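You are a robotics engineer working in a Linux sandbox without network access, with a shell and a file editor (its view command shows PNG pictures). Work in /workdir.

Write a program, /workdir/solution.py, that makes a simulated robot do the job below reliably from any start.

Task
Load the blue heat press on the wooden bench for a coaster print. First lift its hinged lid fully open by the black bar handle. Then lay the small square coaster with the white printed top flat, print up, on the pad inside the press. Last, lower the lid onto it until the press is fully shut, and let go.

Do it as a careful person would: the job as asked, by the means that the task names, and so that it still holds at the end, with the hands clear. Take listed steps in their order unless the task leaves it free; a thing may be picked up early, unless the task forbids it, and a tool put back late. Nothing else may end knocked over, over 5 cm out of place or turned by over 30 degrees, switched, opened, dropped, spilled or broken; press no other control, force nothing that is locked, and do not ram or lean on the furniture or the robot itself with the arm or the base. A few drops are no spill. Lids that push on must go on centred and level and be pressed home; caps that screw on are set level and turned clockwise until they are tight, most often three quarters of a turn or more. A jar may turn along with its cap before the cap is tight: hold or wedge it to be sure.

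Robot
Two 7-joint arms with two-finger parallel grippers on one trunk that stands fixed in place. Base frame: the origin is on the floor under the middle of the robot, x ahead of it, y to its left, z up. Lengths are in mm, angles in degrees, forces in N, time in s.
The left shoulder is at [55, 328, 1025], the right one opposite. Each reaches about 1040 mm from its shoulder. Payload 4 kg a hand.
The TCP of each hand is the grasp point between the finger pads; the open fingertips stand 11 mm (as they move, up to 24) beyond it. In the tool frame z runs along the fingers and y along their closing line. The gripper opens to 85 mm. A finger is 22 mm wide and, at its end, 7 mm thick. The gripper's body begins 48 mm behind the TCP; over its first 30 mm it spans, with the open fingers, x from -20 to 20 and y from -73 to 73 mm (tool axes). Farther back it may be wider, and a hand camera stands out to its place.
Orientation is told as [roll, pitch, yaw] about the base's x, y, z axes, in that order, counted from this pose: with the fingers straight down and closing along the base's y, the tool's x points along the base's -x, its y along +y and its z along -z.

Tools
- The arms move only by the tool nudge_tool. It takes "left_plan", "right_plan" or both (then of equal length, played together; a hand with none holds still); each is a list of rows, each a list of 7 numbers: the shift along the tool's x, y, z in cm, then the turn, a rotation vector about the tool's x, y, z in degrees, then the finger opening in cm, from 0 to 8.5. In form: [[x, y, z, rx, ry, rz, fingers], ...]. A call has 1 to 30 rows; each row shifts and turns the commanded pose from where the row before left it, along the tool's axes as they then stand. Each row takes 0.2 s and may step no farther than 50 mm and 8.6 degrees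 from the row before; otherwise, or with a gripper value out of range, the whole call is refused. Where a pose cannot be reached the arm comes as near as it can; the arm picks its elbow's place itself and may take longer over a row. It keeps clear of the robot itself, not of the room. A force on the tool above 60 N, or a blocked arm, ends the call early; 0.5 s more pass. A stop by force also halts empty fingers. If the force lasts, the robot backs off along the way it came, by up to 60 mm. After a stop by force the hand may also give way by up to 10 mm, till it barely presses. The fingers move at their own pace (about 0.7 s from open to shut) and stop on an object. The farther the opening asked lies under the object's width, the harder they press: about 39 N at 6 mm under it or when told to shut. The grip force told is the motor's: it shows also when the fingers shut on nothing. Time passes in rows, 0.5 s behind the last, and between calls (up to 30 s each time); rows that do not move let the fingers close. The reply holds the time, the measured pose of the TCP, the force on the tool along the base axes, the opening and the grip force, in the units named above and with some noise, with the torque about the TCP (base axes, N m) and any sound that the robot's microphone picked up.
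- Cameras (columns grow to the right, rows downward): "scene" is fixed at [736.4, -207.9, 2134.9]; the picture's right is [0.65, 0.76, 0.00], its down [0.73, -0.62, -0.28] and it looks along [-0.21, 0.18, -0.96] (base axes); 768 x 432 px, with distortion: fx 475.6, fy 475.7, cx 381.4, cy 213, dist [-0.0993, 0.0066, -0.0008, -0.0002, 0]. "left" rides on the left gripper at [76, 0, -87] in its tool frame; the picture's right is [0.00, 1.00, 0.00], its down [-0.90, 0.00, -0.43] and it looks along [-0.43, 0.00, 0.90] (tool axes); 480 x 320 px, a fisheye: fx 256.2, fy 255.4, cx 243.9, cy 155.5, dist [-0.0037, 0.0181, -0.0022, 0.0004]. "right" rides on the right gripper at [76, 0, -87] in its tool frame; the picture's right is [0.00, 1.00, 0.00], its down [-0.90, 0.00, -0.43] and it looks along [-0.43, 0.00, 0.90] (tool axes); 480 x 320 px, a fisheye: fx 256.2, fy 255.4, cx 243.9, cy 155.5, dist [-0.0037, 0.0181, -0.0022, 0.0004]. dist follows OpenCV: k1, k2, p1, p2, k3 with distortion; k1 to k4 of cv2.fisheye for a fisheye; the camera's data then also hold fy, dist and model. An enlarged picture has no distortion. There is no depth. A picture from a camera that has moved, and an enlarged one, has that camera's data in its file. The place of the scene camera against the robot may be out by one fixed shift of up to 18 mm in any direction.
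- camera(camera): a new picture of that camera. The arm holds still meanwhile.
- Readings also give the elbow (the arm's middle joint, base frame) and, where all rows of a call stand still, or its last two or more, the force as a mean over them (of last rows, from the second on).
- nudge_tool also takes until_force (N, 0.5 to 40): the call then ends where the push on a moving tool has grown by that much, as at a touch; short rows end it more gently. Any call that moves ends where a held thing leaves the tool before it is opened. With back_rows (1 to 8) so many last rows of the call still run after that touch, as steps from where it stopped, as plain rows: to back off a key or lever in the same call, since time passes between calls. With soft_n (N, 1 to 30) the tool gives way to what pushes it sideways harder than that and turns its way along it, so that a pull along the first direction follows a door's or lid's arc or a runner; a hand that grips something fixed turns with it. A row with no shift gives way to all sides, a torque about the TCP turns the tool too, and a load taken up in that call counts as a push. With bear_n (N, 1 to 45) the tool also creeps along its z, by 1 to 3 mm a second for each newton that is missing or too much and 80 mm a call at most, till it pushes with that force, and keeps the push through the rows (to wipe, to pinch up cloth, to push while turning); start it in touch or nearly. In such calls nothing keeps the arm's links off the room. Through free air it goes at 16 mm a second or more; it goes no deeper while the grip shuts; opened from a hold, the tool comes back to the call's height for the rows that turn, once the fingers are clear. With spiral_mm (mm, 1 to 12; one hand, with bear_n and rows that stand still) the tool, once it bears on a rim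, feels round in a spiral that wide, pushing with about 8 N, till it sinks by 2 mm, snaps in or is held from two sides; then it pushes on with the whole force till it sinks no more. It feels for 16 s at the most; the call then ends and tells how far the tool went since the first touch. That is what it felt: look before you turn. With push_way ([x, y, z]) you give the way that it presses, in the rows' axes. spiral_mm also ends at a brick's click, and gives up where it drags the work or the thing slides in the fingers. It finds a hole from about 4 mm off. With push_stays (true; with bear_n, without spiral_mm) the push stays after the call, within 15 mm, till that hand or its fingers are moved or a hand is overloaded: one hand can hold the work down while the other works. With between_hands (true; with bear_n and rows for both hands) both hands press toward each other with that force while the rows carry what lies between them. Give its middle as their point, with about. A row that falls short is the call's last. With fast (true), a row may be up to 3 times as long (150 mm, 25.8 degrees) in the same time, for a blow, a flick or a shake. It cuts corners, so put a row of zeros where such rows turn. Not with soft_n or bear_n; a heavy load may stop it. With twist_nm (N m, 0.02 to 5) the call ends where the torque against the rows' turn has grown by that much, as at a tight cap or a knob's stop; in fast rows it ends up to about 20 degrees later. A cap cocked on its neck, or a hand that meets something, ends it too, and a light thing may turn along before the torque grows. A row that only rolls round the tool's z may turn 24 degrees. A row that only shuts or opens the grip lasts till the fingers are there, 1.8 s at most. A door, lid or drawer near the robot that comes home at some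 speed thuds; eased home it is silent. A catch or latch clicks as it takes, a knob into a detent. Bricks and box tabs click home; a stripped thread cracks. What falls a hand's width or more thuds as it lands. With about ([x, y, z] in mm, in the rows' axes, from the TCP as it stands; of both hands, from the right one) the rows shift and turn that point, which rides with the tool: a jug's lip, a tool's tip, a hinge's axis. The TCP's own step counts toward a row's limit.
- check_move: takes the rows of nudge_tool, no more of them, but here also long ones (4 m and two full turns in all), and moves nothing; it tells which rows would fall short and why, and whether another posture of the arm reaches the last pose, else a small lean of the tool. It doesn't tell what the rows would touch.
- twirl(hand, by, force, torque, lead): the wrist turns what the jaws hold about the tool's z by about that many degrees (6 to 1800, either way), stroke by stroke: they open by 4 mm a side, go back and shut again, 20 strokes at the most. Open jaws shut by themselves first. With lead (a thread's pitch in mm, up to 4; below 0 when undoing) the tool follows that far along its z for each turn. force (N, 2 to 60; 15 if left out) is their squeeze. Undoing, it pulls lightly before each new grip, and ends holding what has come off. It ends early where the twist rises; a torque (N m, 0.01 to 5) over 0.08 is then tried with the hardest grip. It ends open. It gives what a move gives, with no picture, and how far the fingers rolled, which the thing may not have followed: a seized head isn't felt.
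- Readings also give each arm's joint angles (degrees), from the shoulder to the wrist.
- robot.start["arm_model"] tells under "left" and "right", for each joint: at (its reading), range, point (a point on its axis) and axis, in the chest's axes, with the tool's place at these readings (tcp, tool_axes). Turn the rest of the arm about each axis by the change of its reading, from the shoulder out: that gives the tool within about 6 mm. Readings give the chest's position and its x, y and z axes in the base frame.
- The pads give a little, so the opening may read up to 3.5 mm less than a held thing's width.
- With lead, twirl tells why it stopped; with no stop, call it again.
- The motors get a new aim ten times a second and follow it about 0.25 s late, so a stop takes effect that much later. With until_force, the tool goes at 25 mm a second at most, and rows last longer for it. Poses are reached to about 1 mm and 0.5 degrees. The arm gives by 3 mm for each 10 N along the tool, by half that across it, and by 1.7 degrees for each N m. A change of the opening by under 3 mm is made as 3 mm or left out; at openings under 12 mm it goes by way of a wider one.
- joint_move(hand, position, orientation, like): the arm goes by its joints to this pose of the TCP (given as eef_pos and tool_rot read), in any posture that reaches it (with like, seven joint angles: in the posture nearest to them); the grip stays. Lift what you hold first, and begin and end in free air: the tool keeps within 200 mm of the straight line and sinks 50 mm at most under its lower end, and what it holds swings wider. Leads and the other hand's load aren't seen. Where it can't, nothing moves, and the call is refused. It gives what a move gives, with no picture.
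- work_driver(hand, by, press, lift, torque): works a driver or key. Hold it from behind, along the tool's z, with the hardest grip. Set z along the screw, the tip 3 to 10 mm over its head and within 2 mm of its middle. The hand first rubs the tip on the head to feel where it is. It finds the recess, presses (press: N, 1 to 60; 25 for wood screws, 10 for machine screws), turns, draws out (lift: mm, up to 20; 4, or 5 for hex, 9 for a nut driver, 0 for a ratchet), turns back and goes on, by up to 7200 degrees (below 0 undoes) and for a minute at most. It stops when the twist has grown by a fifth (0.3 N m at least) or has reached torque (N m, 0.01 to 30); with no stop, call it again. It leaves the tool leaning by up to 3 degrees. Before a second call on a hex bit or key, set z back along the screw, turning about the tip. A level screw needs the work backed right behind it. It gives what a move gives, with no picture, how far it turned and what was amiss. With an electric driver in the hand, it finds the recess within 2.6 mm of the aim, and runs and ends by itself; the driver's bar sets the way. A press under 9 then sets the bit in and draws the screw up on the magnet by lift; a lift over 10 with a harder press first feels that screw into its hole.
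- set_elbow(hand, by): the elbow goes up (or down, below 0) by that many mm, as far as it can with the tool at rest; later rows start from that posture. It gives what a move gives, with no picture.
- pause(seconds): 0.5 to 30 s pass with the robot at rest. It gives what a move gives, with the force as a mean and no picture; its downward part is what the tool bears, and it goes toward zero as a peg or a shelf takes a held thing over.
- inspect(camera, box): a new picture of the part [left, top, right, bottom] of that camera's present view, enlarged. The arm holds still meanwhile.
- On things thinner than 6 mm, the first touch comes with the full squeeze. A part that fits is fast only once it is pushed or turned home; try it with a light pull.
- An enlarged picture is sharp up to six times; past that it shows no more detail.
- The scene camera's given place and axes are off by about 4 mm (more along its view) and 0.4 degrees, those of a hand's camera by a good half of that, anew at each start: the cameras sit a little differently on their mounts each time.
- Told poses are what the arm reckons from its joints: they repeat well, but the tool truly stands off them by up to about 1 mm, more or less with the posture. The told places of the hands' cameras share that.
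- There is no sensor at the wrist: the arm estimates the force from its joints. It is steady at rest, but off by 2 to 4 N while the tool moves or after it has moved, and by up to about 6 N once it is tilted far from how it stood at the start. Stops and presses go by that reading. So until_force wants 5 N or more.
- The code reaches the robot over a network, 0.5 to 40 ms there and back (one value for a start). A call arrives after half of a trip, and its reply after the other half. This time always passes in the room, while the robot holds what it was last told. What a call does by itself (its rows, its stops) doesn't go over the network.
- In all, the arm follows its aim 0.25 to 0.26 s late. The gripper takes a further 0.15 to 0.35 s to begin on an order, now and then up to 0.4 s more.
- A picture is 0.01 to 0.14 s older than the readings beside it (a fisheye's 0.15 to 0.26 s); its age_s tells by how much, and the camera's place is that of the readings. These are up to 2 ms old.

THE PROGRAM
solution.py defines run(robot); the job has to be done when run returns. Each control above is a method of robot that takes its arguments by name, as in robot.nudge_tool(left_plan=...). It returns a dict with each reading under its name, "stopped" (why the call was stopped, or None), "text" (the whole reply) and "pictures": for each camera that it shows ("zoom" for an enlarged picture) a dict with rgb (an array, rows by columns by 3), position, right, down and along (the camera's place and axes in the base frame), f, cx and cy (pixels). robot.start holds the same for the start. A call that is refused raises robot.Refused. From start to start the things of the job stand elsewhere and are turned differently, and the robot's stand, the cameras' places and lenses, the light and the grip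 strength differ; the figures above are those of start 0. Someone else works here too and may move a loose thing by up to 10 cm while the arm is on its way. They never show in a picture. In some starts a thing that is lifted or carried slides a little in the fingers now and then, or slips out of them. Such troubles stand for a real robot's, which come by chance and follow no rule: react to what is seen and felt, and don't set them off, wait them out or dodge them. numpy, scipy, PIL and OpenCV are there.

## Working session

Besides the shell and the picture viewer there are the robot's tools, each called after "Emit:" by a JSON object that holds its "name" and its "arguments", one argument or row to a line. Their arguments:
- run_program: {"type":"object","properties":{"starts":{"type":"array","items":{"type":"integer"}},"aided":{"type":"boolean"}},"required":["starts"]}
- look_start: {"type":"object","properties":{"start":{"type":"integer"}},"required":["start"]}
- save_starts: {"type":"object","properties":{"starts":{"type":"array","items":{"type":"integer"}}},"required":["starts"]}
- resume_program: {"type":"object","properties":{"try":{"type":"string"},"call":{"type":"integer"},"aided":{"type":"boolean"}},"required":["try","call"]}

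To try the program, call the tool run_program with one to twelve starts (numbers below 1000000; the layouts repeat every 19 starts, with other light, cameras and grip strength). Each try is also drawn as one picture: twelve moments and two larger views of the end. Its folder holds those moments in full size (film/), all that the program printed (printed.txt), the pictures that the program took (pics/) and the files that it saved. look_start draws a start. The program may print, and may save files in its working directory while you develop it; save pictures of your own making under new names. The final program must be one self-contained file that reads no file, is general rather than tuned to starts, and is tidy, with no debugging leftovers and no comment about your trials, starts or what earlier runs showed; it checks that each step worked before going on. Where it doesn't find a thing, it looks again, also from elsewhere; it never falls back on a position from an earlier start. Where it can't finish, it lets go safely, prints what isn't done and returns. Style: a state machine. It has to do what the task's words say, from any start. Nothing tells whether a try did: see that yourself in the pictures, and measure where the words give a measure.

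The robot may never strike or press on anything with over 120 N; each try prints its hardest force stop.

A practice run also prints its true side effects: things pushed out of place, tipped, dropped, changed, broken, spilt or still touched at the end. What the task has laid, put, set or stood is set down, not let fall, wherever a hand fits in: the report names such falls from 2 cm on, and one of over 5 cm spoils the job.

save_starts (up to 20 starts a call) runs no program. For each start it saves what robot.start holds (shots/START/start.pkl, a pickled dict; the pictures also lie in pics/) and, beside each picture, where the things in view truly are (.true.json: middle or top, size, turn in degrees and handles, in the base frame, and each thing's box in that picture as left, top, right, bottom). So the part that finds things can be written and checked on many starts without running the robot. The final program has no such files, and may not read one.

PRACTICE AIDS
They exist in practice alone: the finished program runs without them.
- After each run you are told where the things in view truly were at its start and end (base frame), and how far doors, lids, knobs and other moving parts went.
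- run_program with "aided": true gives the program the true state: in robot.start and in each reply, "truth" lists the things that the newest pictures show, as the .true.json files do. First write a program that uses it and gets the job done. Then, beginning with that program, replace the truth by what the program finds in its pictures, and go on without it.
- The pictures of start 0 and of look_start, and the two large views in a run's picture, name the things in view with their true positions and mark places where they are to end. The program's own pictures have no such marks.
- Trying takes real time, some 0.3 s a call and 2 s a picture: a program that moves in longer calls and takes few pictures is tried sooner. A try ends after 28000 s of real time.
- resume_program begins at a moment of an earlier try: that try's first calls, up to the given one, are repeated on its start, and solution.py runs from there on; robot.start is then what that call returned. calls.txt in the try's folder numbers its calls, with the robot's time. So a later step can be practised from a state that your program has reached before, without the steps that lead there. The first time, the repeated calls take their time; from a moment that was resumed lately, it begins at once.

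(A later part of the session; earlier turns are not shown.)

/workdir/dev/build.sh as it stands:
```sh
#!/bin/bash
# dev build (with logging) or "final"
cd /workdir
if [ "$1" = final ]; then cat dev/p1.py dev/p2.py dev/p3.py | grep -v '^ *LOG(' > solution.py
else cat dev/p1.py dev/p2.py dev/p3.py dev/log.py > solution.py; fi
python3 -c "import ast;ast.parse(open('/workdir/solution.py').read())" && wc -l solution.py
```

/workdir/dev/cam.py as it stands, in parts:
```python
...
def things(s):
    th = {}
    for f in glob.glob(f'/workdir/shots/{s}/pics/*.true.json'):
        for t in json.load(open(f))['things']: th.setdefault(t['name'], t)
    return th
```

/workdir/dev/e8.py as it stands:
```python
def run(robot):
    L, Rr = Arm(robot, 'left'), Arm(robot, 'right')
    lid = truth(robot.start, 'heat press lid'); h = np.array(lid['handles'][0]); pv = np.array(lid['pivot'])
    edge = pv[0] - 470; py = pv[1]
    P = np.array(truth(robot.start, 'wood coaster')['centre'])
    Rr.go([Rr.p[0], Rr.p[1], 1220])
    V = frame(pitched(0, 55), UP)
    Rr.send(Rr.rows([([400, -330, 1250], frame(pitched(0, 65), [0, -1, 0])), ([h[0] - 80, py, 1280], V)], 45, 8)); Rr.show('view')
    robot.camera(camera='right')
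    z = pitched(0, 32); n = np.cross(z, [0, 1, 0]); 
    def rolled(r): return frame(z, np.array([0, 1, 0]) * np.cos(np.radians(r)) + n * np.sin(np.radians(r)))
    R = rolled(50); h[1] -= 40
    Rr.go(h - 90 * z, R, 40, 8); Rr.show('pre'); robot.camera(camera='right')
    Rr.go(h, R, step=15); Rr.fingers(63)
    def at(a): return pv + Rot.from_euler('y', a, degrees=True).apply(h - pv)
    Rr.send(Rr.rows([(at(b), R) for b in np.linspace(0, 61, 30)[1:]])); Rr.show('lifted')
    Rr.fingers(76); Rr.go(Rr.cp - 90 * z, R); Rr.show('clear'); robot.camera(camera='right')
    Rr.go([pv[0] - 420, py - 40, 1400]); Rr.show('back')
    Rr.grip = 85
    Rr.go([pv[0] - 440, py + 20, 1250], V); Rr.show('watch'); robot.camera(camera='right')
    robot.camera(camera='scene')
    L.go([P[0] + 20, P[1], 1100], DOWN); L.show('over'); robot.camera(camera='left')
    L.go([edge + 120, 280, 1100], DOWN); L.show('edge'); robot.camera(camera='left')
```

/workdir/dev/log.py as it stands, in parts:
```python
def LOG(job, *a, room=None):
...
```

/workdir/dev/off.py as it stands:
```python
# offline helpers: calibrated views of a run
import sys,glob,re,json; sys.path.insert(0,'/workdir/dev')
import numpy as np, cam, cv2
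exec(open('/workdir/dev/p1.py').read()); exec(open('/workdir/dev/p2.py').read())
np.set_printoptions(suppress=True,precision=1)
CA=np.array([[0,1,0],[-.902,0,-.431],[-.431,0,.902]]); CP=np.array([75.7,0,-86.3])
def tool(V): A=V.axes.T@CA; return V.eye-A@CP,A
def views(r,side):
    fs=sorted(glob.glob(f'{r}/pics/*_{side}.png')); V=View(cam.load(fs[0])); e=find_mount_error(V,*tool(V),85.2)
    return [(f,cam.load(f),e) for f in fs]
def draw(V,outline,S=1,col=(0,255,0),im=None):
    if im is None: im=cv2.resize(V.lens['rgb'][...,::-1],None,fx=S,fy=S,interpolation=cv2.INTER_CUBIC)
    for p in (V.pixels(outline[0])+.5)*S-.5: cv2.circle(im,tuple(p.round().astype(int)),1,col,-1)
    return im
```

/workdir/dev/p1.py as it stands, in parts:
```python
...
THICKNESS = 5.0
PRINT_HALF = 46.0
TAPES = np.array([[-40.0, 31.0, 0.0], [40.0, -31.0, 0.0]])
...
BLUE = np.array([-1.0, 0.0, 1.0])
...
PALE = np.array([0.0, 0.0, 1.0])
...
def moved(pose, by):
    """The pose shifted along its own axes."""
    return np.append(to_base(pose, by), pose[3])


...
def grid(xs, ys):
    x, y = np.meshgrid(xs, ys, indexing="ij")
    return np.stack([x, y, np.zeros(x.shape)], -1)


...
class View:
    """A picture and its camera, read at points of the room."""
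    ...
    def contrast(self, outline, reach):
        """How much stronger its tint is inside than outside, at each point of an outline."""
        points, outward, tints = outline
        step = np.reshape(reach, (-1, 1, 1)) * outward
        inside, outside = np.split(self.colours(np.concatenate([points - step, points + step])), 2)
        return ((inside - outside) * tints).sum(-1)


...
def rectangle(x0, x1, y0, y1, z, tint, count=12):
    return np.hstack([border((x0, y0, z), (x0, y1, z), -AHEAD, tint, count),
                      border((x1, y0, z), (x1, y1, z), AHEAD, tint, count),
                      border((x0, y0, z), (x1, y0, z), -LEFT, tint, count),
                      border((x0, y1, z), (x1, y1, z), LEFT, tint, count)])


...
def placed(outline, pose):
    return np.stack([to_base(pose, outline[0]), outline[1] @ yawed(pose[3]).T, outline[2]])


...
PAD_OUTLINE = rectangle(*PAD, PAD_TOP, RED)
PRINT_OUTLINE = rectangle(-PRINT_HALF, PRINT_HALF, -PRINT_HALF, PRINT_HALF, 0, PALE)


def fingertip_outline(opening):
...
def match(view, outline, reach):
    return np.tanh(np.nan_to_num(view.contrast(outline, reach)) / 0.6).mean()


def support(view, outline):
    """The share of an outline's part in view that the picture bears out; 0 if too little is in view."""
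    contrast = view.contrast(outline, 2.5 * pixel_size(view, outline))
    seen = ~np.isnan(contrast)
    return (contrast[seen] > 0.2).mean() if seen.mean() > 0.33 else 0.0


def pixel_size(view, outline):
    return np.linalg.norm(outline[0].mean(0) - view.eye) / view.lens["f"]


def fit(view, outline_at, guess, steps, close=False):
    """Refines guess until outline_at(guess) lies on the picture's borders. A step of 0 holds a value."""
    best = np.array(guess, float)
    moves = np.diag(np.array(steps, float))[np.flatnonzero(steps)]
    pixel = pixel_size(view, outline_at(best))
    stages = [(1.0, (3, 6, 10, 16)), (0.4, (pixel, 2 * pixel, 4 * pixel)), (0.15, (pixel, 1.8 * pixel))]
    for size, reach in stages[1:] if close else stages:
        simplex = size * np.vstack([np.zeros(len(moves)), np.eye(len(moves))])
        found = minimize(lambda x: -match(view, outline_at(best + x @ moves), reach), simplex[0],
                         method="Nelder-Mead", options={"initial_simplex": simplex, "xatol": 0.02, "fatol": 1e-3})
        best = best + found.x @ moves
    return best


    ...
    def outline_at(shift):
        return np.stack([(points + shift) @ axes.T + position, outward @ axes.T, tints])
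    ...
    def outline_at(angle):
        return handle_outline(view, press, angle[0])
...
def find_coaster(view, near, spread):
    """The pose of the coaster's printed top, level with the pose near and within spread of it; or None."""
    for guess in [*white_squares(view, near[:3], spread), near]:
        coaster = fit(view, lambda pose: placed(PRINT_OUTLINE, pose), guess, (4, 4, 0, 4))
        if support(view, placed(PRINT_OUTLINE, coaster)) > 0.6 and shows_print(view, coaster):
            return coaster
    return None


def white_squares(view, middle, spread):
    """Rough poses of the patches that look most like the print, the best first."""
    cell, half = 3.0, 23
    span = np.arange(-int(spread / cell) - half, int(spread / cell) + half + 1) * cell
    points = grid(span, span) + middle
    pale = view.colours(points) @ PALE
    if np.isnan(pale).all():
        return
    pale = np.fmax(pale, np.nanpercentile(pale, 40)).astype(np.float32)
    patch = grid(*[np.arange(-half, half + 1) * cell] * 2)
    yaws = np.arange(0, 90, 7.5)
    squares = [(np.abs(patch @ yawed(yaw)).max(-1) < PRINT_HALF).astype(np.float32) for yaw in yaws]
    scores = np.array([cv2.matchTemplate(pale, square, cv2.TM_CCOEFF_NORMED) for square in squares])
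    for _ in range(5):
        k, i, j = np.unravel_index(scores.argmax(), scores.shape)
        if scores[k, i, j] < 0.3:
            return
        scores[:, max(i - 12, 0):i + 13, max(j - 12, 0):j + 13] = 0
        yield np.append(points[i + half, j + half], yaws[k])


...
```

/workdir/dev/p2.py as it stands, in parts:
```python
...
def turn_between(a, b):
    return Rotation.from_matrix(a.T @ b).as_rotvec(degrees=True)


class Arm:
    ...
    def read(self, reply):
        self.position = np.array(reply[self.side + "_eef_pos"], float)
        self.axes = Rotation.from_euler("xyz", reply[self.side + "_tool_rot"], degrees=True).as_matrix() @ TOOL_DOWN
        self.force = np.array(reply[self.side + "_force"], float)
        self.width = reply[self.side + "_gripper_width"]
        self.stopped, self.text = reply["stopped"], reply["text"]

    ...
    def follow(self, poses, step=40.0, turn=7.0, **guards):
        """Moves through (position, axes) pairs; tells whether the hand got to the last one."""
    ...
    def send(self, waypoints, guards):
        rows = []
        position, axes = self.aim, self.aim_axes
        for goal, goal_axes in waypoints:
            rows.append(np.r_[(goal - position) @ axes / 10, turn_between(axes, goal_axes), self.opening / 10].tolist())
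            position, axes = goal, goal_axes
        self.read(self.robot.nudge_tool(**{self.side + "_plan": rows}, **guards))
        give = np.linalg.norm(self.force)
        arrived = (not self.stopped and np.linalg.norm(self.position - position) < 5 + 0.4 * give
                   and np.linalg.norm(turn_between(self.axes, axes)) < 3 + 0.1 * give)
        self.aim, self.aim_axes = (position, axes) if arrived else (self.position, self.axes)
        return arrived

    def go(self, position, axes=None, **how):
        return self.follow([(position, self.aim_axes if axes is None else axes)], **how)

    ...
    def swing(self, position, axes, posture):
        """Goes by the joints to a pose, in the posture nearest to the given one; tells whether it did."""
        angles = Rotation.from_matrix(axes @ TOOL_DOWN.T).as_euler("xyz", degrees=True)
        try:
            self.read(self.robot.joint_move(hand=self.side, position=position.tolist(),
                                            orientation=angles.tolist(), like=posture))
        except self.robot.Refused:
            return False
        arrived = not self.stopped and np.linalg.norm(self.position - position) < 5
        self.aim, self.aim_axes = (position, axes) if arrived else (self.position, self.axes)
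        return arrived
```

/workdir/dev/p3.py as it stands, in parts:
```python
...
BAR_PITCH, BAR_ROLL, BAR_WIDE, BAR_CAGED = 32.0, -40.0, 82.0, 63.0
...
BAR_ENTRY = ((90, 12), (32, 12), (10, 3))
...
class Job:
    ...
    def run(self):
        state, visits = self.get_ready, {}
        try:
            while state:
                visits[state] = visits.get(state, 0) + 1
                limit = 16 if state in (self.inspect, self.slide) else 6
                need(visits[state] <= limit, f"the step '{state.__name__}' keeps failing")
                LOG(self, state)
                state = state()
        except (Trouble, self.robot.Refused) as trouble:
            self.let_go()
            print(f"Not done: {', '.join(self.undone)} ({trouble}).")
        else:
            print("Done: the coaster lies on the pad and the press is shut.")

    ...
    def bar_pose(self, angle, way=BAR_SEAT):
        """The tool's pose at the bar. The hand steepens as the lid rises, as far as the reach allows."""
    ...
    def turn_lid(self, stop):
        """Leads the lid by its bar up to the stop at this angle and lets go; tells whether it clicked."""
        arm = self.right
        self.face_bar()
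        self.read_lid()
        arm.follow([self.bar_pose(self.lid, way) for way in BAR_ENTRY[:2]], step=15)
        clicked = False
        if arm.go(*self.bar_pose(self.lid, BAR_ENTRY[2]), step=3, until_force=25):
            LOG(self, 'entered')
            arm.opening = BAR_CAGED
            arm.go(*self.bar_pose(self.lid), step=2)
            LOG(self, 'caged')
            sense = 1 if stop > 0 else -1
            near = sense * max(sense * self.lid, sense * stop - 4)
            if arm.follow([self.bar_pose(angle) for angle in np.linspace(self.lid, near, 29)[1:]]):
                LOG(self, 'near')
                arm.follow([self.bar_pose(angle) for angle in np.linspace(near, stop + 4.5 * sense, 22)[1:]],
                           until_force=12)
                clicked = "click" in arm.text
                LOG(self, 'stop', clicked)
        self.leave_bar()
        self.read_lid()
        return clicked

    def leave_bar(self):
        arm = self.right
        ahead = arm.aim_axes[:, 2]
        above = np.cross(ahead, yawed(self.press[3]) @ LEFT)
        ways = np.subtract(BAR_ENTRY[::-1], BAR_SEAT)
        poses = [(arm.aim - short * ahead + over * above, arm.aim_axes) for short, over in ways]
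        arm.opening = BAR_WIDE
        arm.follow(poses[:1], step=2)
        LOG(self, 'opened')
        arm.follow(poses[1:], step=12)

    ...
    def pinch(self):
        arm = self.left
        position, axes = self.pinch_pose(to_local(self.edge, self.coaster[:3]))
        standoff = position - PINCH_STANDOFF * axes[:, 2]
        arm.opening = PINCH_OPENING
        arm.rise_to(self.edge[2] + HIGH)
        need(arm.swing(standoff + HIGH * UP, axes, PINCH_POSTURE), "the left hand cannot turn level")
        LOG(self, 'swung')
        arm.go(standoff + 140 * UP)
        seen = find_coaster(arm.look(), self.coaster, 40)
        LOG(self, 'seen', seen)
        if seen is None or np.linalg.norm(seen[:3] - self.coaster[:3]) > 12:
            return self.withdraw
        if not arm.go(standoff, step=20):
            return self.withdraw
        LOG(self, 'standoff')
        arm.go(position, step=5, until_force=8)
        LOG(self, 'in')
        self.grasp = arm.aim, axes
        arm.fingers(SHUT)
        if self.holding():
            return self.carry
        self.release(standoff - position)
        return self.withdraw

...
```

View /tmp/m.png

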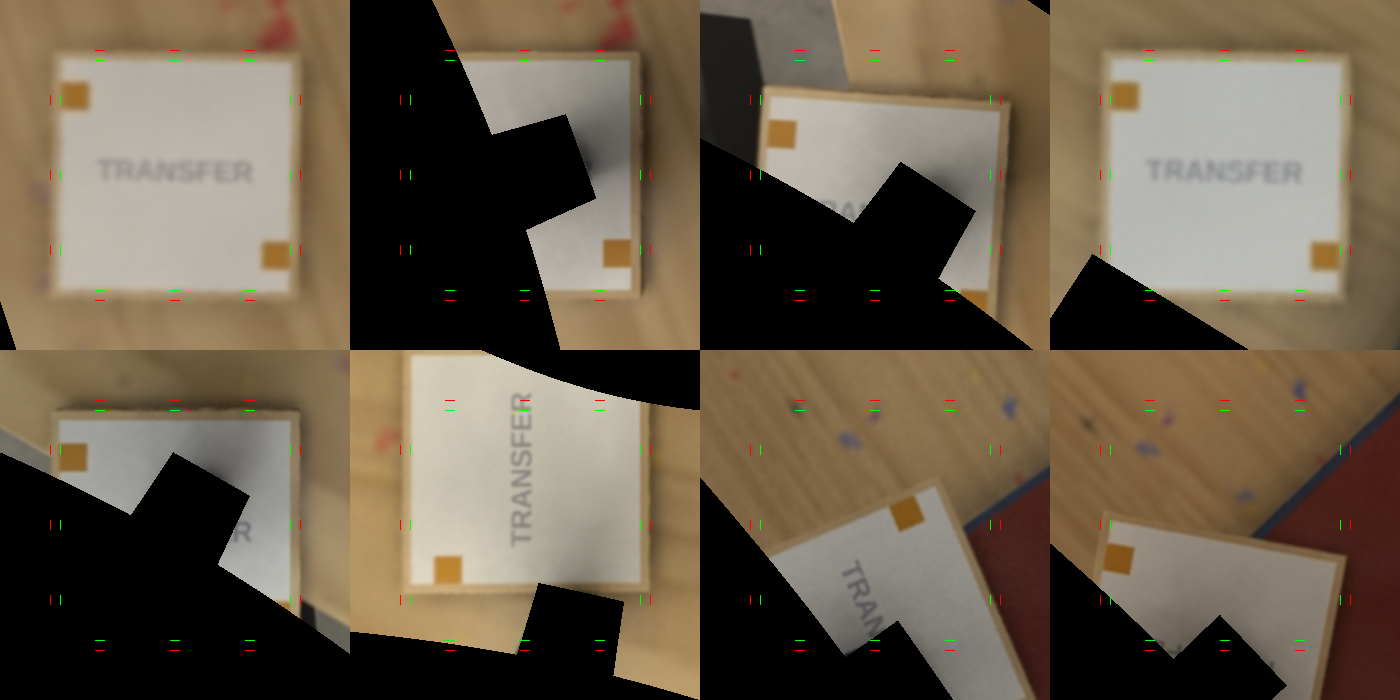

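```bash
cd /workdir; cat > dev/ed.py <<'E'
def edit(f,pairs):
    p=open(f).read()
    for a,b in pairs:
        assert p.count(a)==1,(f,p.count(a),a)
        p=p.replace(a,b)
    open(f,'w').write(p)
E
python3 - <<'E'
import sys; sys.path.insert(0,'dev')
from ed import edit
edit('dev/p1.py',[
('''PRINT_OUTLINE = rectangle(-PRINT_HALF, PRINT_HALF, -PRINT_HALF, PRINT_HALF, 0, PALE)
''','''PRINT_OUTLINE = rectangle(-PRINT_HALF, PRINT_HALF, -PRINT_HALF, PRINT_HALF, 0, PALE)
PRINT_ON_RIM = rectangle(-PRINT_HALF, PRINT_HALF, -PRINT_HALF, PRINT_HALF, 0, BLUE)
'''),
('''    for guess in [*white_squares(view, near[:3], spread), near]:
        coaster = fit(view, lambda pose: placed(PRINT_OUTLINE, pose), guess, (4, 4, 0, 4))
''','''    for guess in [near, *white_squares(view, near[:3], spread)]:
        coaster = fit(view, lambda pose: placed(PRINT_OUTLINE, pose), guess, (4, 4, 0, 4))
        coaster = fit(view, lambda pose: placed(PRINT_ON_RIM, pose), coaster, (6, 6, 0, 4), close=True)
'''),
('''    pixel = pixel_size(view, outline_at(best))
    stages = [(1.0, (3, 6, 10, 16)), (0.4, (pixel, 2 * pixel, 4 * pixel)), (0.15, (pixel, 1.8 * pixel))]''',
'''    pixel = pixel_size(view, outline_at(best))
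    stages = [(1.0, (3, 6, 10, 16)), (0.4, (pixel, 2 * pixel, max(4 * pixel, 4))), (0.15, (pixel, 1.8 * pixel))]'''),
('''    pale = np.fmax(pale, np.nanpercentile(pale, 40)).astype(np.float32)
''','''    ground, white = np.nanpercentile(pale, (30, 99))
    pale = np.maximum(np.nan_to_num(pale, nan=(ground + white) / 2), ground).astype(np.float32)
'''),
('PRINT_HALF = 46.0','PRINT_HALF = 46.5')])
E
cat > /tmp/g.py <<'E'
import sys; sys.path.insert(0,'/workdir/dev')
from off import *
import off
from multiprocessing import Pool
def cases(r):
    out=[]
    for side in ('left','right'):
        for f,pic,e in views(r,side)[1:]:
            P,A=tool(View(pic))
            if side=='left':
                if P[2]<935: out.append(('close',f,pic,e,0,np.r_[P[0]-12,P[1]+2,905,0],40))
                elif 1085<P[2]<1102: out.append(('above',f,pic,e,0,np.r_[P[0]+3,P[1]+2,905,0],130))
                elif 1035<P[2]<1050: out.append(('pinch',f,pic,e,30,np.r_[P[0]+60,P[1]-95,905,0],40))
                else: out.append(('survey',f,pic,e,85,np.r_[P[0]+155,P[1],905,0],360))
            elif P[2]<1030: out.append(('padclose',f,pic,e,0,np.r_[P[0]+14,P[1]+15,997,0],40))
    return out
def work(a):
    r,track=a; res=[]; yaw=0
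    for k,f,pic,e,w,near,sp in cases(r):
        if track and k!='survey': near[3]=yaw
        V=View(pic,w,e); c=find_coaster(V,near,sp); res.append((k,f,c,None if c is None else support(V,placed(off.PRINT_OUTLINE,c))))
        if c is not None: yaw=c[3]
    return res
R=sorted(sum([glob.glob('runs/%s_*'%a) for a in sys.argv[1:]],[]))
for track in (1,0):
    res=Pool(2).map(work,[(r,track) for r in R]); none={}; d={}; sup={}
    for r,rs in zip(R,res):
        T=cam.things(int(r.split('start')[-1])%19)['wood coaster']['centre']
        for i,(k,f,c,s) in enumerate(rs):
            if c is None: none.setdefault(k,[]).append(f[14:-9].replace('/pics/',':')); continue
            sup.setdefault(k,[]).append(s)
            if i<3: 
                if np.linalg.norm(c[:2]-T[:2])<20: d.setdefault(k+'-true',[]).append(c[:2]-T[:2])
            if i and rs[i-1][2] is not None and rs[i-1][0]!=k and k!='padclose' and np.linalg.norm(c[:2]-rs[i-1][2][:2])<20: d.setdefault(k+'-'+rs[i-1][0],[]).append(c[:2]-rs[i-1][2][:2])
    print(track,'none',none,{k:float(round(min(v),2)) for k,v in sup.items()})
    if track:
      for k,v in d.items(): print('   ',k,len(v),np.mean(v,0),np.std(v,0),np.abs(v).max(0))
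E
python3 /tmp/g.py 016 017
```

```text
1 none {'padclose': ['8:116_']} {'survey': 0.91, 'above': 0.91, 'close': 0.83, 'pinch': 0.88, 'padclose': 0.62}
    survey-true 12 [1.5 0.4] [0.8 1.2] [3.1 2.4]
    above-true 11 [1.2 0.2] [1.6 0.8] [4.2 1.5]
    above-survey 24 [-0.5 -0.4] [1.3 1.1] [3.  2.2]
    close-true 9 [2.  0.1] [1.6 1.3] [4.5 2.4]
    close-above 19 [1.5 0.3] [2.  1.5] [4.7 3.6]
    above-close 20 [-2.6  0.6] [2.5 1.6] [7.7 3.8]
    pinch-above 18 [-3.5  1.9] [1.2 2. ] [6.2 6.2]
    survey-above 5 [-1.   0.4] [0.5 0.6] [1.8 1.2]
    survey-pinch 7 [ 6.2 -0.5] [1.2 2.5] [7.6 5.1]
0 none {'padclose': ['8:116_']} {'survey': 0.91, 'above': 0.91, 'close': 0.83, 'pinch': 0.88, 'padclose': 0.62}
```

```bash
cd /workdir; cat > /tmp/h.py <<'E'
import sys; sys.path.insert(0,'/workdir/dev')
from off import *
for s,side,names,w,yaw in ((7,'left',('040','047','144'),0,28),(3,'left',('040','055'),0,82)):
    for f,pic,e in views(f'runs/017_start{s}',side):
        if f[-12:][:3] in names:
            P,A=tool(View(pic)); V=View(pic,w,e); near=np.r_[P[0]-12,P[1],905,yaw]
            c=find_coaster(V,near,40); print(f,c, 'eye',V.eye)
            for O in (PRINT_OUTLINE,PRINT_ON_RIM):
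              for k in range(4):
                o=placed(O[:,12*k:12*k+12],c); C=V.contrast(o,1.0)[0]
                if (~np.isnan(C)).sum()>5: print('   side',k,o[1,0]*10,np.array([np.nanmean(V.contrast(np.stack([o[0]+d*o[1],o[1],o[2]]),0.8))*10 for d in np.arange(-6,6.1,1)]))
E
python3 /tmp/h.py
```

```text
runs/017_start7/pics/040_left.png [598.1  71.3 905.   29.3] eye [ 672.9   58.2 1024.1]
   side 1 [8.7 4.9 0. ] [-0.  -0.  -0.  -0.   0.2  2.2  3.9  1.4  0.4  2.9  4.9  1.  -1.3]
   side 2 [ 4.9 -8.7  0. ] [-0.1 -0.  -0.  -0.  -0.   1.3  2.9  1.   0.3  3.1  3.4 -0.3 -0.9]
   side 1 [8.7 4.9 0. ] [ 0.  -0.  -0.  -0.   0.3  1.6  2.8  1.3  0.1  0.3  0.9  0.3 -0.1]
   side 2 [ 4.9 -8.7  0. ] [-0.   0.   0.  -0.   0.   0.8  1.9  0.9 -0.   0.2  0.1 -0.3  0.1]
runs/017_start7/pics/047_left.png [413.8 243.6 905.   24.7] eye [ 482.1  231.4 1024.2]
   side 1 [9.1 4.2 0. ] [ 0.   1.2  4.1  2.6  0.3  1.6  4.9  2.1 -1.1 -1.2 -1.1 -0.7 -0.4]
   side 2 [ 4.2 -9.1  0. ] [-0.  -0.  -0.  -0.   0.   1.7  3.   0.9  0.4  3.9  3.9 -0.6 -0.8]
   side 1 [9.1 4.2 0. ] [ 0.1  1.   2.7  2.1  0.4  0.2  1.   0.3 -0.2 -0.  -0.   0.1  0.1]
   side 2 [ 4.2 -9.1  0. ] [ 0.  -0.  -0.  -0.   0.1  1.1  2.   0.9  0.   0.4 -0.1 -0.7 -0. ]
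runs/017_start7/pics/144_left.png [411.5 250.5 905.   29.3] eye [ 499.4  248.3 1013.5]
   side 1 [8.7 4.9 0. ] [ 0.1  1.7  4.1  1.9  0.2  2.2  4.5  2.1 -0.4 -1.2 -1.3 -1.  -0.7]
   side 2 [ 4.9 -8.7  0. ] [-0.1 -0.1 -0.1 -0.1  0.   1.7  3.6  1.4  0.2  1.9  3.2  0.3 -0.7]
   side 1 [8.7 4.9 0. ] [ 0.2  1.3  2.8  1.7  0.2  0.4  0.8  0.3 -0.1 -0.1 -0.  -0.   0. ]
   side 2 [ 4.9 -8.7  0. ] [-0.   0.   0.  -0.   0.2  1.3  2.5  1.3  0.2  0.1 -0.1 -0.5 -0. ]
runs/017_start3/pics/040_left.png [599.4  55.4 905.   84.9] eye [ 674.3   64.7 1022.8]
   side 0 [ -0.9 -10.    0. ] [-0.1 -0.   0.   0.   0.3  2.   2.8  1.1  1.5  2.9  0.9 -0.3 -0.2]
   side 1 [ 0.9 10.   0. ] [-0.  -0.  -0.1 -0.1  0.1  1.4  1.7  0.3  1.5  3.3  0.6 -0.9 -0.9]
   side 2 [10.  -0.9  0. ] [ 0.7  3.5  3.3  0.5  1.2  4.3  4.9  1.7 -1.5 -1.9 -1.7 -1.1 -0.6]
   side 0 [ -0.9 -10.    0. ] [0.  0.  0.  0.  0.4 1.4 2.  1.  0.4 0.7 0.2 0.1 0.2]
   side 1 [ 0.9 10.   0. ] [ 0.  -0.  -0.  -0.1  0.   0.8  1.3  0.3  0.3  1.   0.2 -0.1 -0.1]
   side 2 [10.  -0.9  0. ] [ 0.6  2.5  2.6  0.5  0.1  0.6  0.9  0.5 -0.2 -0.1 -0.1 -0.1  0. ]
runs/017_start3/pics/055_left.png [410.  246.3 905.   82. ] eye [ 499.5  248.2 1011.4]
   side 1 [1.4 9.9 0. ] [-0.  -0.  -0.1 -0.2 -0.3  1.2  1.9  0.6  1.6  1.6 -0.1 -0.4 -0.5]
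   side 2 [ 9.9 -1.4  0. ] [-0.  -0.   0.   0.1  0.4  2.1  3.4  1.7  1.2  3.2  3.7  2.4  0.6]
   side 1 [1.4 9.9 0. ] [ 0.   0.  -0.  -0.2 -0.3  0.6  1.2  0.4  0.5  0.4 -0.   0.   0. ]
   side 2 [ 9.9 -1.4  0. ] [ 0.  -0.  -0.   0.1  0.4  1.6  2.5  1.4  0.4  0.6  0.4  0.2  0.4]
```

```bash
cd /workdir; python3 - <<'E'
import sys; sys.path.insert(0,'dev')
from ed import edit
edit('dev/p1.py',[
('''        coaster = fit(view, lambda pose: placed(PRINT_ON_RIM, pose), coaster, (6, 6, 0, 4), close=True)
''','''        nearby = [moved(coaster, by) for by in grid(*[np.arange(-4, 5, 2)] * 2).reshape(-1, 3)]
        coaster = max(nearby, key=lambda pose: match(view, placed(PRINT_ON_RIM, pose), (1, 2, 3)))
        coaster = fit(view, lambda pose: placed(PRINT_ON_RIM, pose), coaster, (3, 3, 0, 3), close=True)
'''),
('max(4 * pixel, 4))','4 * pixel)')])
E
python3 /tmp/g.py 016 017
```

```text
1 none {} {'survey': 0.91, 'above': 0.91, 'close': 0.85, 'pinch': 0.88, 'padclose': 0.75}
    survey-true 12 [1.5 0.4] [0.8 1.2] [3.  2.4]
    above-true 11 [1.1 0.2] [1.5 0.8] [3.8 1.5]
    above-survey 24 [-0.5 -0.4] [1.3 1.1] [3.1 2.4]
    close-true 9 [ 0.2 -0.2] [1.1 0.8] [3.2 1.6]
    close-above 19 [-0.5 -0.3] [1.6 0.6] [4.2 1.8]
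    above-close 20 [-0.4  0.9] [1.4 1. ] [3.9 3.2]
    pinch-above 18 [-3.4  1.9] [1.2 2.1] [6.2 6.4]
    survey-above 5 [-1.1  0.5] [0.6 0.5] [1.9 1.3]
    survey-pinch 7 [ 6.1 -0.5] [1.2 2.5] [7.6 5. ]
0 none {} {'survey': 0.91, 'above': 0.91, 'close': 0.85, 'pinch': 0.88, 'padclose': 0.84}
```

```bash
cd /workdir; python3 - <<'E'
import sys; sys.path.insert(0,'dev')
from ed import edit
edit('dev/p2.py',[
('''        give = np.linalg.norm(self.force)
        arrived = (not self.stopped and np.linalg.norm(self.position - position) < 5 + 0.4 * give
                   and np.linalg.norm(turn_between(self.axes, axes)) < 3 + 0.1 * give)
        self.aim, self.aim_axes = (position, axes) if arrived else (self.position, self.axes)
        return arrived
''','''        return self.settle(position, axes)

    def is_at(self, position, axes):
        give = np.linalg.norm(self.force)
        return (np.linalg.norm(self.position - position) < 5 + 0.4 * give
                and np.linalg.norm(turn_between(self.axes, axes)) < 3 + 0.1 * give)

    def settle(self, position, axes):
        """Tells whether the last move got to this pose, and notes where the next one starts."""
        arrived = not self.stopped
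        if arrived and not self.is_at(position, axes):
            LOG(self, 'SHORT', self.position - position, turn_between(self.axes, axes))
            self.read(self.robot.pause(seconds=1.0))
            arrived = self.is_at(position, axes)
            LOG(self, 'SHORT2', self.position - position, turn_between(self.axes, axes))
        self.aim, self.aim_axes = (position, axes) if arrived else (self.position, self.axes)
        return arrived
'''),
('''        arrived = not self.stopped and np.linalg.norm(self.position - position) < 5
        self.aim, self.aim_axes = (position, axes) if arrived else (self.position, self.axes)
        return arrived
''','''        return self.settle(position, axes)
''')])
edit('dev/p3.py',[
('self.coaster[:3]) > 12:','self.coaster[:3]) > 15:'),
('''                limit = 16 if state in (self.inspect, self.slide) else 6
''','''                limit = 5 if state in (self.locate_press, self.open_lid, self.shut_lid) else 12
'''),
('''        if arm.go(*self.bar_pose(self.lid, BAR_ENTRY[2]), step=3, until_force=25):
            LOG(self, 'entered')
            arm.opening = BAR_CAGED
            arm.go(*self.bar_pose(self.lid), step=2)
            LOG(self, 'caged')
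            sense''','''        if self.cage_bar():
            sense'''),
('''        arm.follow([self.bar_pose(self.lid, way) for way in BAR_ENTRY[:2]], step=15)
''',''),
('''    def leave_bar(self):''','''    def cage_bar(self):
        """Slips the fingers round the bar and narrows them; tells whether they sit freely on it."""
        arm = self.right
        arm.follow([self.bar_pose(self.lid, way) for way in BAR_ENTRY[:2]], step=15)
        if not arm.go(*self.bar_pose(self.lid, BAR_ENTRY[2]), step=3, until_force=25):
            return False
        LOG(self, 'entered')
        arm.opening = BAR_CAGED
        arrived = arm.go(*self.bar_pose(self.lid), step=2)
        LOG(self, 'caged')
        return arrived and np.linalg.norm(arm.force) < 30

    def leave_bar(self):''')])
E
cat > dev/summ.py <<'E'
# short summary of runs
import sys,re,os
for d in sys.argv[1:]:
    L=open(d+'/log.txt').read().split('\n')
    lid=[l.split()[1] for l in L if l.startswith('lid ')]
    warn=[l.strip()[:60] for l in L if (l.startswith('     !') and 'force on the tool changed' not in l and 'row 1' not in l[-6:]) or l.startswith('SHORT') or ' None' in l and not l.startswith('on pad')]
    f=lambda k:[int(sum(int(v)**2 for v in re.search(r'F\[(.*?)\]',l)[1].split())**.5) for l in L if l.startswith(k) and ' F[' in l]
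    print(d.split('/')[-1],'lid',' '.join(lid),'entered',f('entered'),'caged',f('caged'),'maxF',max(f('')),'gap',[min(map(float,re.search(r'\[(.*?)\]',l)[1].split())) for l in L if l.startswith('yaw')],'lead',[l.split()[1] for l in L if l.startswith('down')],'legs',sum(l.startswith('leg [') for l in L),warn)
E
dev/build.sh
```

```text
986 solution.py
```

Emit:
{"name": "run_program", "arguments": {
  "starts": [2,3,5,6,11,12,13,14]
}}

```text
start 2: the program ran to its end; ended at 150 s after 69 calls; force stops 0; side effects: coaster tipped; coaster doesn't lie flat; picture: runs/018_start2/film.png
truly, at the start (base frame, mm): heat press lid middle [662.0, -250.0, 1024.0], turned to -0.0 degrees (shut 0.0, open 60.0); wood coaster middle [637.0, 282.0, 902.0], turned 22.0 degrees; steel tumbler middle [510.0, 400.0, 965.0], turned 0.0 degrees; heat press power switch middle [453.0, -130.0, 948.0], turned to -20.0 degrees (shut -20.0, open 20.0); heat press middle [700.0, -250.0, 975.0], turned -90.0 degrees; tumbler press power switch middle [713.0, 445.0, 959.0], turned to -20.0 degrees (shut -20.0, open 20.0); steel tumbler middle [510.0, 700.0, 965.0], turned 0.0 degrees
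truly, at the end (base frame, mm): heat press lid middle [744.0, -250.0, 1218.0], turned to 60.0 degrees (shut 0.0, open 60.0); wood coaster middle [500.0, -28.0, 920.0], turned -12.0 degrees; heat press pad top [650.0, -250.0, 992.0], turned -90.0 degrees; heat press power switch middle [453.0, -130.0, 948.0], turned to -20.0 degrees (shut -20.0, open 20.0); heat press middle [700.0, -250.0, 975.0], turned -90.0 degrees; steel tumbler middle [510.0, 400.0, 965.0], turned 0.0 degrees
truly, parts that move: heat press lid turns from 0 (shut) to 60 (open) degrees: -0 at the start, -0 to 60 on the way, 60 at the end; heat press power switch turns from -20 (shut) to 20 (open) degrees: -20 at the start, -20 to -20 on the way, -20 at the end; tumbler press power switch turns from -20 (shut) to 20 (open) degrees: -20 at the start, -20 to -20 on the way, -20 at the end; tumbler press clamp turns from 0 (shut) to 100 (open) degrees: 100 at the start, 100 to 100 on the way, 100 at the end; resin cabinet top drawer slides from 0 (shut) to 380 (open) mm: 0 at the start, 0 to 0 on the way, 0 at the end
Not done: lay the coaster on the pad, shut the lid (the coaster is not in sight).
get_ready locate_press measure_hinge open_lid check_pad survey inspect slide inspect slide inspect pinch carry withdraw check_pad survey

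start 3: the program ran to its end; ended at 175 s after 88 calls; force stops 0; side effects: none; picture: runs/018_start3/film.png
truly, at the start (base frame, mm): heat press lid middle [662.0, -250.0, 1024.0], turned to -0.0 degrees (shut 0.0, open 60.0); wood coaster middle [595.0, 55.0, 902.0], turned -95.0 degrees; steel tumbler middle [510.0, 400.0, 965.0], turned 0.0 degrees; heat press power switch middle [453.0, -130.0, 948.0], turned to -20.0 degrees (shut -20.0, open 20.0); heat press middle [700.0, -250.0, 975.0], turned -90.0 degrees; tumbler press power switch middle [713.0, 445.0, 959.0], turned to -20.0 degrees (shut -20.0, open 20.0); steel tumbler middle [510.0, 700.0, 965.0], turned 0.0 degrees
truly, at the end (base frame, mm): heat press lid middle [662.0, -250.0, 1025.0], turned to 0.1 degrees (shut 0.0, open 60.0); wood coaster middle [647.0, -252.0, 994.0], turned -125.0 degrees; heat press pad top [650.0, -250.0, 992.0], turned -90.0 degrees; steel tumbler middle [510.0, 400.0, 965.0], turned 0.0 degrees; heat press power switch middle [453.0, -130.0, 948.0], turned to -20.0 degrees (shut -20.0, open 20.0); heat press middle [700.0, -250.0, 975.0], turned -90.0 degrees
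truly, parts that move: heat press lid turns from 0 (shut) to 60 (open) degrees: -0 at the start, -0 to 60 on the way, 0.1 at the end; heat press power switch turns from -20 (shut) to 20 (open) degrees: -20 at the start, -20 to -20 on the way, -20 at the end; tumbler press power switch turns from -20 (shut) to 20 (open) degrees: -20 at the start, -20 to -20 on the way, -20 at the end; resin cabinet top drawer slides from 0 (shut) to 380 (open) mm: 0 at the start, 0 to 0 on the way, 0 at the end
Done: the coaster lies on the pad and the press is shut.
get_ready locate_press measure_hinge open_lid check_pad survey inspect slide inspect pinch carry lay withdraw check_pad centre check_pad shut_lid

start 5: the program ran to its end; ended at 165 s after 89 calls; force stops 0; side effects: none; picture: runs/018_start5/film.png
truly, at the start (base frame, mm): heat press lid middle [612.0, -200.0, 1024.0], turned to -0.0 degrees (shut 0.0, open 60.0); wood coaster middle [452.0, 250.0, 902.0], turned -65.0 degrees; steel tumbler middle [460.0, 450.0, 965.0], turned 0.0 degrees; heat press power switch middle [403.0, -80.0, 948.0], turned to -20.0 degrees (shut -20.0, open 20.0); heat press middle [650.0, -200.0, 975.0], turned -90.0 degrees; tumbler press power switch middle [663.0, 495.0, 959.0], turned to -20.0 degrees (shut -20.0, open 20.0)
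truly, at the end (base frame, mm): heat press lid middle [612.0, -200.0, 1025.0], turned to 0.1 degrees (shut 0.0, open 60.0); wood coaster middle [598.0, -201.0, 994.0], turned -94.0 degrees; heat press pad top [600.0, -200.0, 992.0], turned -90.0 degrees; steel tumbler middle [460.0, 450.0, 965.0], turned 0.0 degrees; heat press power switch middle [403.0, -80.0, 948.0], turned to -20.0 degrees (shut -20.0, open 20.0); heat press middle [650.0, -200.0, 975.0], turned -90.0 degrees
truly, parts that move: heat press lid turns from 0 (shut) to 60 (open) degrees: -0 at the start, -0 to 60 on the way, 0.1 at the end; heat press power switch turns from -20 (shut) to 20 (open) degrees: -20 at the start, -20 to -20 on the way, -20 at the end; tumbler press power switch turns from -20 (shut) to 20 (open) degrees: -20 at the start, -20 to -20 on the way, -20 at the end; resin cabinet top drawer slides from 0 (shut) to 380 (open) mm: 0 at the start, 0 to 0 on the way, 0 at the end
Done: the coaster lies on the pad and the press is shut.
get_ready locate_press measure_hinge open_lid check_pad survey inspect slide inspect pinch carry lay withdraw check_pad centre check_pad shut_lid

start 6: the program ran to its end; ended at 192 s after 104 calls; force stops 0; side effects: none; picture: runs/018_start6/film.png
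truly, at the start (base frame, mm): heat press lid middle [712.0, -200.0, 1024.0], turned to -0.0 degrees (shut 0.0, open 60.0); wood coaster middle [507.0, 88.0, 902.0], turned 155.0 degrees; steel tumbler middle [560.0, 450.0, 965.0], turned 0.0 degrees; heat press power switch middle [503.0, -80.0, 948.0], turned to -20.0 degrees (shut -20.0, open 20.0); heat press middle [750.0, -200.0, 975.0], turned -90.0 degrees
truly, at the end (base frame, mm): heat press lid middle [712.0, -200.0, 1025.0], turned to 0.1 degrees (shut 0.0, open 60.0); wood coaster middle [696.0, -205.0, 994.0], turned 131.0 degrees; heat press pad top [700.0, -200.0, 992.0], turned -90.0 degrees; heat press power switch middle [503.0, -80.0, 948.0], turned to -20.0 degrees (shut -20.0, open 20.0); steel tumbler middle [560.0, 450.0, 965.0], turned 0.0 degrees; heat press middle [750.0, -200.0, 975.0], turned -90.0 degrees
truly, parts that move: heat press lid turns from 0 (shut) to 60 (open) degrees: -0 at the start, -0 to 60 on the way, 0.1 at the end; heat press power switch turns from -20 (shut) to 20 (open) degrees: -20 at the start, -20 to -20 on the way, -20 at the end; tumbler press power switch turns from -20 (shut) to 20 (open) degrees: -20 at the start, -20 to -20 on the way, -20 at the end; blank cabinet left door turns from 0 (shut) to 100 (open) degrees: 0 at the start, 0 to 0 on the way, 0 at the end
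Done: the coaster lies on the pad and the press is shut.
get_ready locate_press measure_hinge open_lid check_pad survey inspect slide inspect pinch carry lay withdraw check_pad centre check_pad centre check_pad shut_lid shut_lid

start 11: the program ran to its end; ended at 176 s after 86 calls; force stops 0; side effects: none; picture: runs/018_start11/film.png
truly, at the start (base frame, mm): heat press lid middle [712.0, -150.0, 1024.0], turned to -0.0 degrees (shut 0.0, open 60.0); wood coaster middle [574.0, 382.0, 902.0], turned 105.0 degrees; steel tumbler middle [560.0, 500.0, 965.0], turned 0.0 degrees; heat press power switch middle [503.0, -30.0, 948.0], turned to -20.0 degrees (shut -20.0, open 20.0)
truly, at the end (base frame, mm): heat press lid middle [712.0, -150.0, 1025.0], turned to 0.1 degrees (shut 0.0, open 60.0); wood coaster middle [701.0, -149.0, 994.0], turned 81.0 degrees; heat press pad top [700.0, -150.0, 992.0], turned -90.0 degrees; heat press power switch middle [503.0, -30.0, 948.0], turned to -20.0 degrees (shut -20.0, open 20.0); steel tumbler middle [560.0, 500.0, 965.0], turned 0.0 degrees; heat press middle [750.0, -150.0, 975.0], turned -90.0 degrees
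truly, parts that move: heat press lid turns from 0 (shut) to 60 (open) degrees: -0 at the start, -0 to 60 on the way, 0.1 at the end; heat press power switch turns from -20 (shut) to 20 (open) degrees: -20 at the start, -20 to -20 on the way, -20 at the end; tumbler press power switch turns from -20 (shut) to 20 (open) degrees: -20 at the start, -20 to -20 on the way, -20 at the end; tumbler press clamp turns from 0 (shut) to 100 (open) degrees: 100 at the start, 100 to 100 on the way, 100 at the end; resin cabinet top drawer slides from 0 (shut) to 380 (open) mm: 0 at the start, 0 to 0 on the way, 0 at the end
Done: the coaster lies on the pad and the press is shut.
get_ready locate_press measure_hinge open_lid check_pad survey inspect slide inspect pinch carry lay withdraw check_pad centre check_pad shut_lid

start 12: the program ran to its end; ended at 124 s after 61 calls; force stops 0; side effects: none; picture: runs/018_start12/film.png
truly, at the start (base frame, mm): heat press lid middle [662.0, -200.0, 1024.0], turned to -0.0 degrees (shut 0.0, open 60.0); wood coaster middle [614.0, 243.0, 902.0], turned -109.0 degrees; steel tumbler middle [510.0, 450.0, 965.0], turned 0.0 degrees; heat press power switch middle [453.0, -80.0, 948.0], turned to -20.0 degrees (shut -20.0, open 20.0); heat press middle [700.0, -200.0, 975.0], turned -90.0 degrees; tumbler press power switch middle [713.0, 495.0, 959.0], turned to -20.0 degrees (shut -20.0, open 20.0)
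truly, at the end (base frame, mm): heat press lid middle [744.0, -200.0, 1218.0], turned to 60.0 degrees (shut 0.0, open 60.0); wood coaster middle [654.0, -59.0, 994.0], turned -133.0 degrees; heat press pad top [650.0, -200.0, 992.0], turned -90.0 degrees; heat press power switch middle [453.0, -80.0, 948.0], turned to -20.0 degrees (shut -20.0, open 20.0); steel tumbler middle [510.0, 450.0, 965.0], turned 0.0 degrees; heat press middle [700.0, -200.0, 975.0], turned -90.0 degrees
truly, parts that move: heat press lid turns from 0 (shut) to 60 (open) degrees: -0 at the start, -0 to 60 on the way, 60 at the end; heat press power switch turns from -20 (shut) to 20 (open) degrees: -20 at the start, -20 to -20 on the way, -20 at the end; tumbler press power switch turns from -20 (shut) to 20 (open) degrees: -20 at the start, -20 to -20 on the way, -20 at the end; resin cabinet top drawer slides from 0 (shut) to 380 (open) mm: 0 at the start, 0 to 0 on the way, 0 at the end
Not done: lay the coaster on the pad, shut the lid (the left arm cannot turn upright).
get_ready locate_press measure_hinge open_lid check_pad survey inspect slide inspect pinch carry lay withdraw

start 13: the program ran to its end; ended at 173 s after 88 calls; force stops 0; side effects: none; picture: runs/018_start13/film.png
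truly, at the start (base frame, mm): heat press lid middle [612.0, -150.0, 1024.0], turned to -0.0 degrees (shut 0.0, open 60.0); wood coaster middle [422.0, 198.0, 902.0], turned -31.0 degrees; steel tumbler middle [460.0, 500.0, 965.0], turned 0.0 degrees; heat press power switch middle [403.0, -30.0, 948.0], turned to -20.0 degrees (shut -20.0, open 20.0); heat press middle [650.0, -150.0, 975.0], turned -90.0 degrees; tumbler press power switch middle [663.0, 545.0, 959.0], turned to -20.0 degrees (shut -20.0, open 20.0)
truly, at the end (base frame, mm): heat press lid middle [612.0, -150.0, 1025.0], turned to 0.1 degrees (shut 0.0, open 60.0); wood coaster middle [598.0, -151.0, 994.0], turned -51.0 degrees; heat press pad top [600.0, -150.0, 992.0], turned -90.0 degrees; heat press power switch middle [403.0, -30.0, 948.0], turned to -20.0 degrees (shut -20.0, open 20.0); steel tumbler middle [460.0, 500.0, 965.0], turned 0.0 degrees; heat press middle [650.0, -150.0, 975.0], turned -90.0 degrees
truly, parts that move: heat press lid turns from 0 (shut) to 60 (open) degrees: -0 at the start, -0 to 60 on the way, 0.1 at the end; heat press power switch turns from -20 (shut) to 20 (open) degrees: -20 at the start, -20 to -20 on the way, -20 at the end; tumbler press power switch turns from -20 (shut) to 20 (open) degrees: -20 at the start, -20 to -20 on the way, -20 at the end; resin cabinet top drawer slides from 0 (shut) to 380 (open) mm: 0 at the start, 0 to 0 on the way, 0 at the end
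Done: the coaster lies on the pad and the press is shut.
get_ready locate_press measure_hinge open_lid check_pad survey inspect slide inspect pinch carry lay withdraw check_pad centre check_pad shut_lid

start 14: the program ran to its end; ended at 174 s after 86 calls; force stops 0; side effects: none; picture: runs/018_start14/film.png
truly, at the start (base frame, mm): heat press lid middle [662.0, -150.0, 1024.0], turned to -0.0 degrees (shut 0.0, open 60.0); wood coaster middle [620.0, 376.0, 902.0], turned -44.0 degrees; steel tumbler middle [510.0, 500.0, 965.0], turned 0.0 degrees; heat press power switch middle [453.0, -30.0, 948.0], turned to -20.0 degrees (shut -20.0, open 20.0); heat press middle [700.0, -150.0, 975.0], turned -90.0 degrees; tumbler press power switch middle [713.0, 545.0, 959.0], turned to -20.0 degrees (shut -20.0, open 20.0)
truly, at the end (base frame, mm): heat press lid middle [662.0, -150.0, 1025.0], turned to 0.1 degrees (shut 0.0, open 60.0); wood coaster middle [653.0, -149.0, 994.0], turned -96.0 degrees; heat press pad top [650.0, -150.0, 992.0], turned -90.0 degrees; heat press power switch middle [453.0, -30.0, 948.0], turned to -20.0 degrees (shut -20.0, open 20.0); steel tumbler middle [510.0, 500.0, 965.0], turned 0.0 degrees; heat press middle [700.0, -150.0, 975.0], turned -90.0 degrees
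truly, parts that move: heat press lid turns from 0 (shut) to 60 (open) degrees: -0 at the start, -0 to 60 on the way, 0.1 at the end; heat press power switch turns from -20 (shut) to 20 (open) degrees: -20 at the start, -20 to -20 on the way, -20 at the end; tumbler press power switch turns from -20 (shut) to 20 (open) degrees: -20 at the start, -20 to -20 on the way, -20 at the end; tumbler press clamp turns from 0 (shut) to 100 (open) degrees: 100 at the start, 100 to 100 on the way, 100 at the end; resin cabinet top drawer slides from 0 (shut) to 380 (open) mm: 0 at the start, 0 to 0 on the way, 0 at the end
Done: the coaster lies on the pad and the press is shut.
get_ready locate_press measure_hinge open_lid check_pad survey inspect slide inspect pinch carry lay withdraw check_pad centre check_pad shut_lid
```

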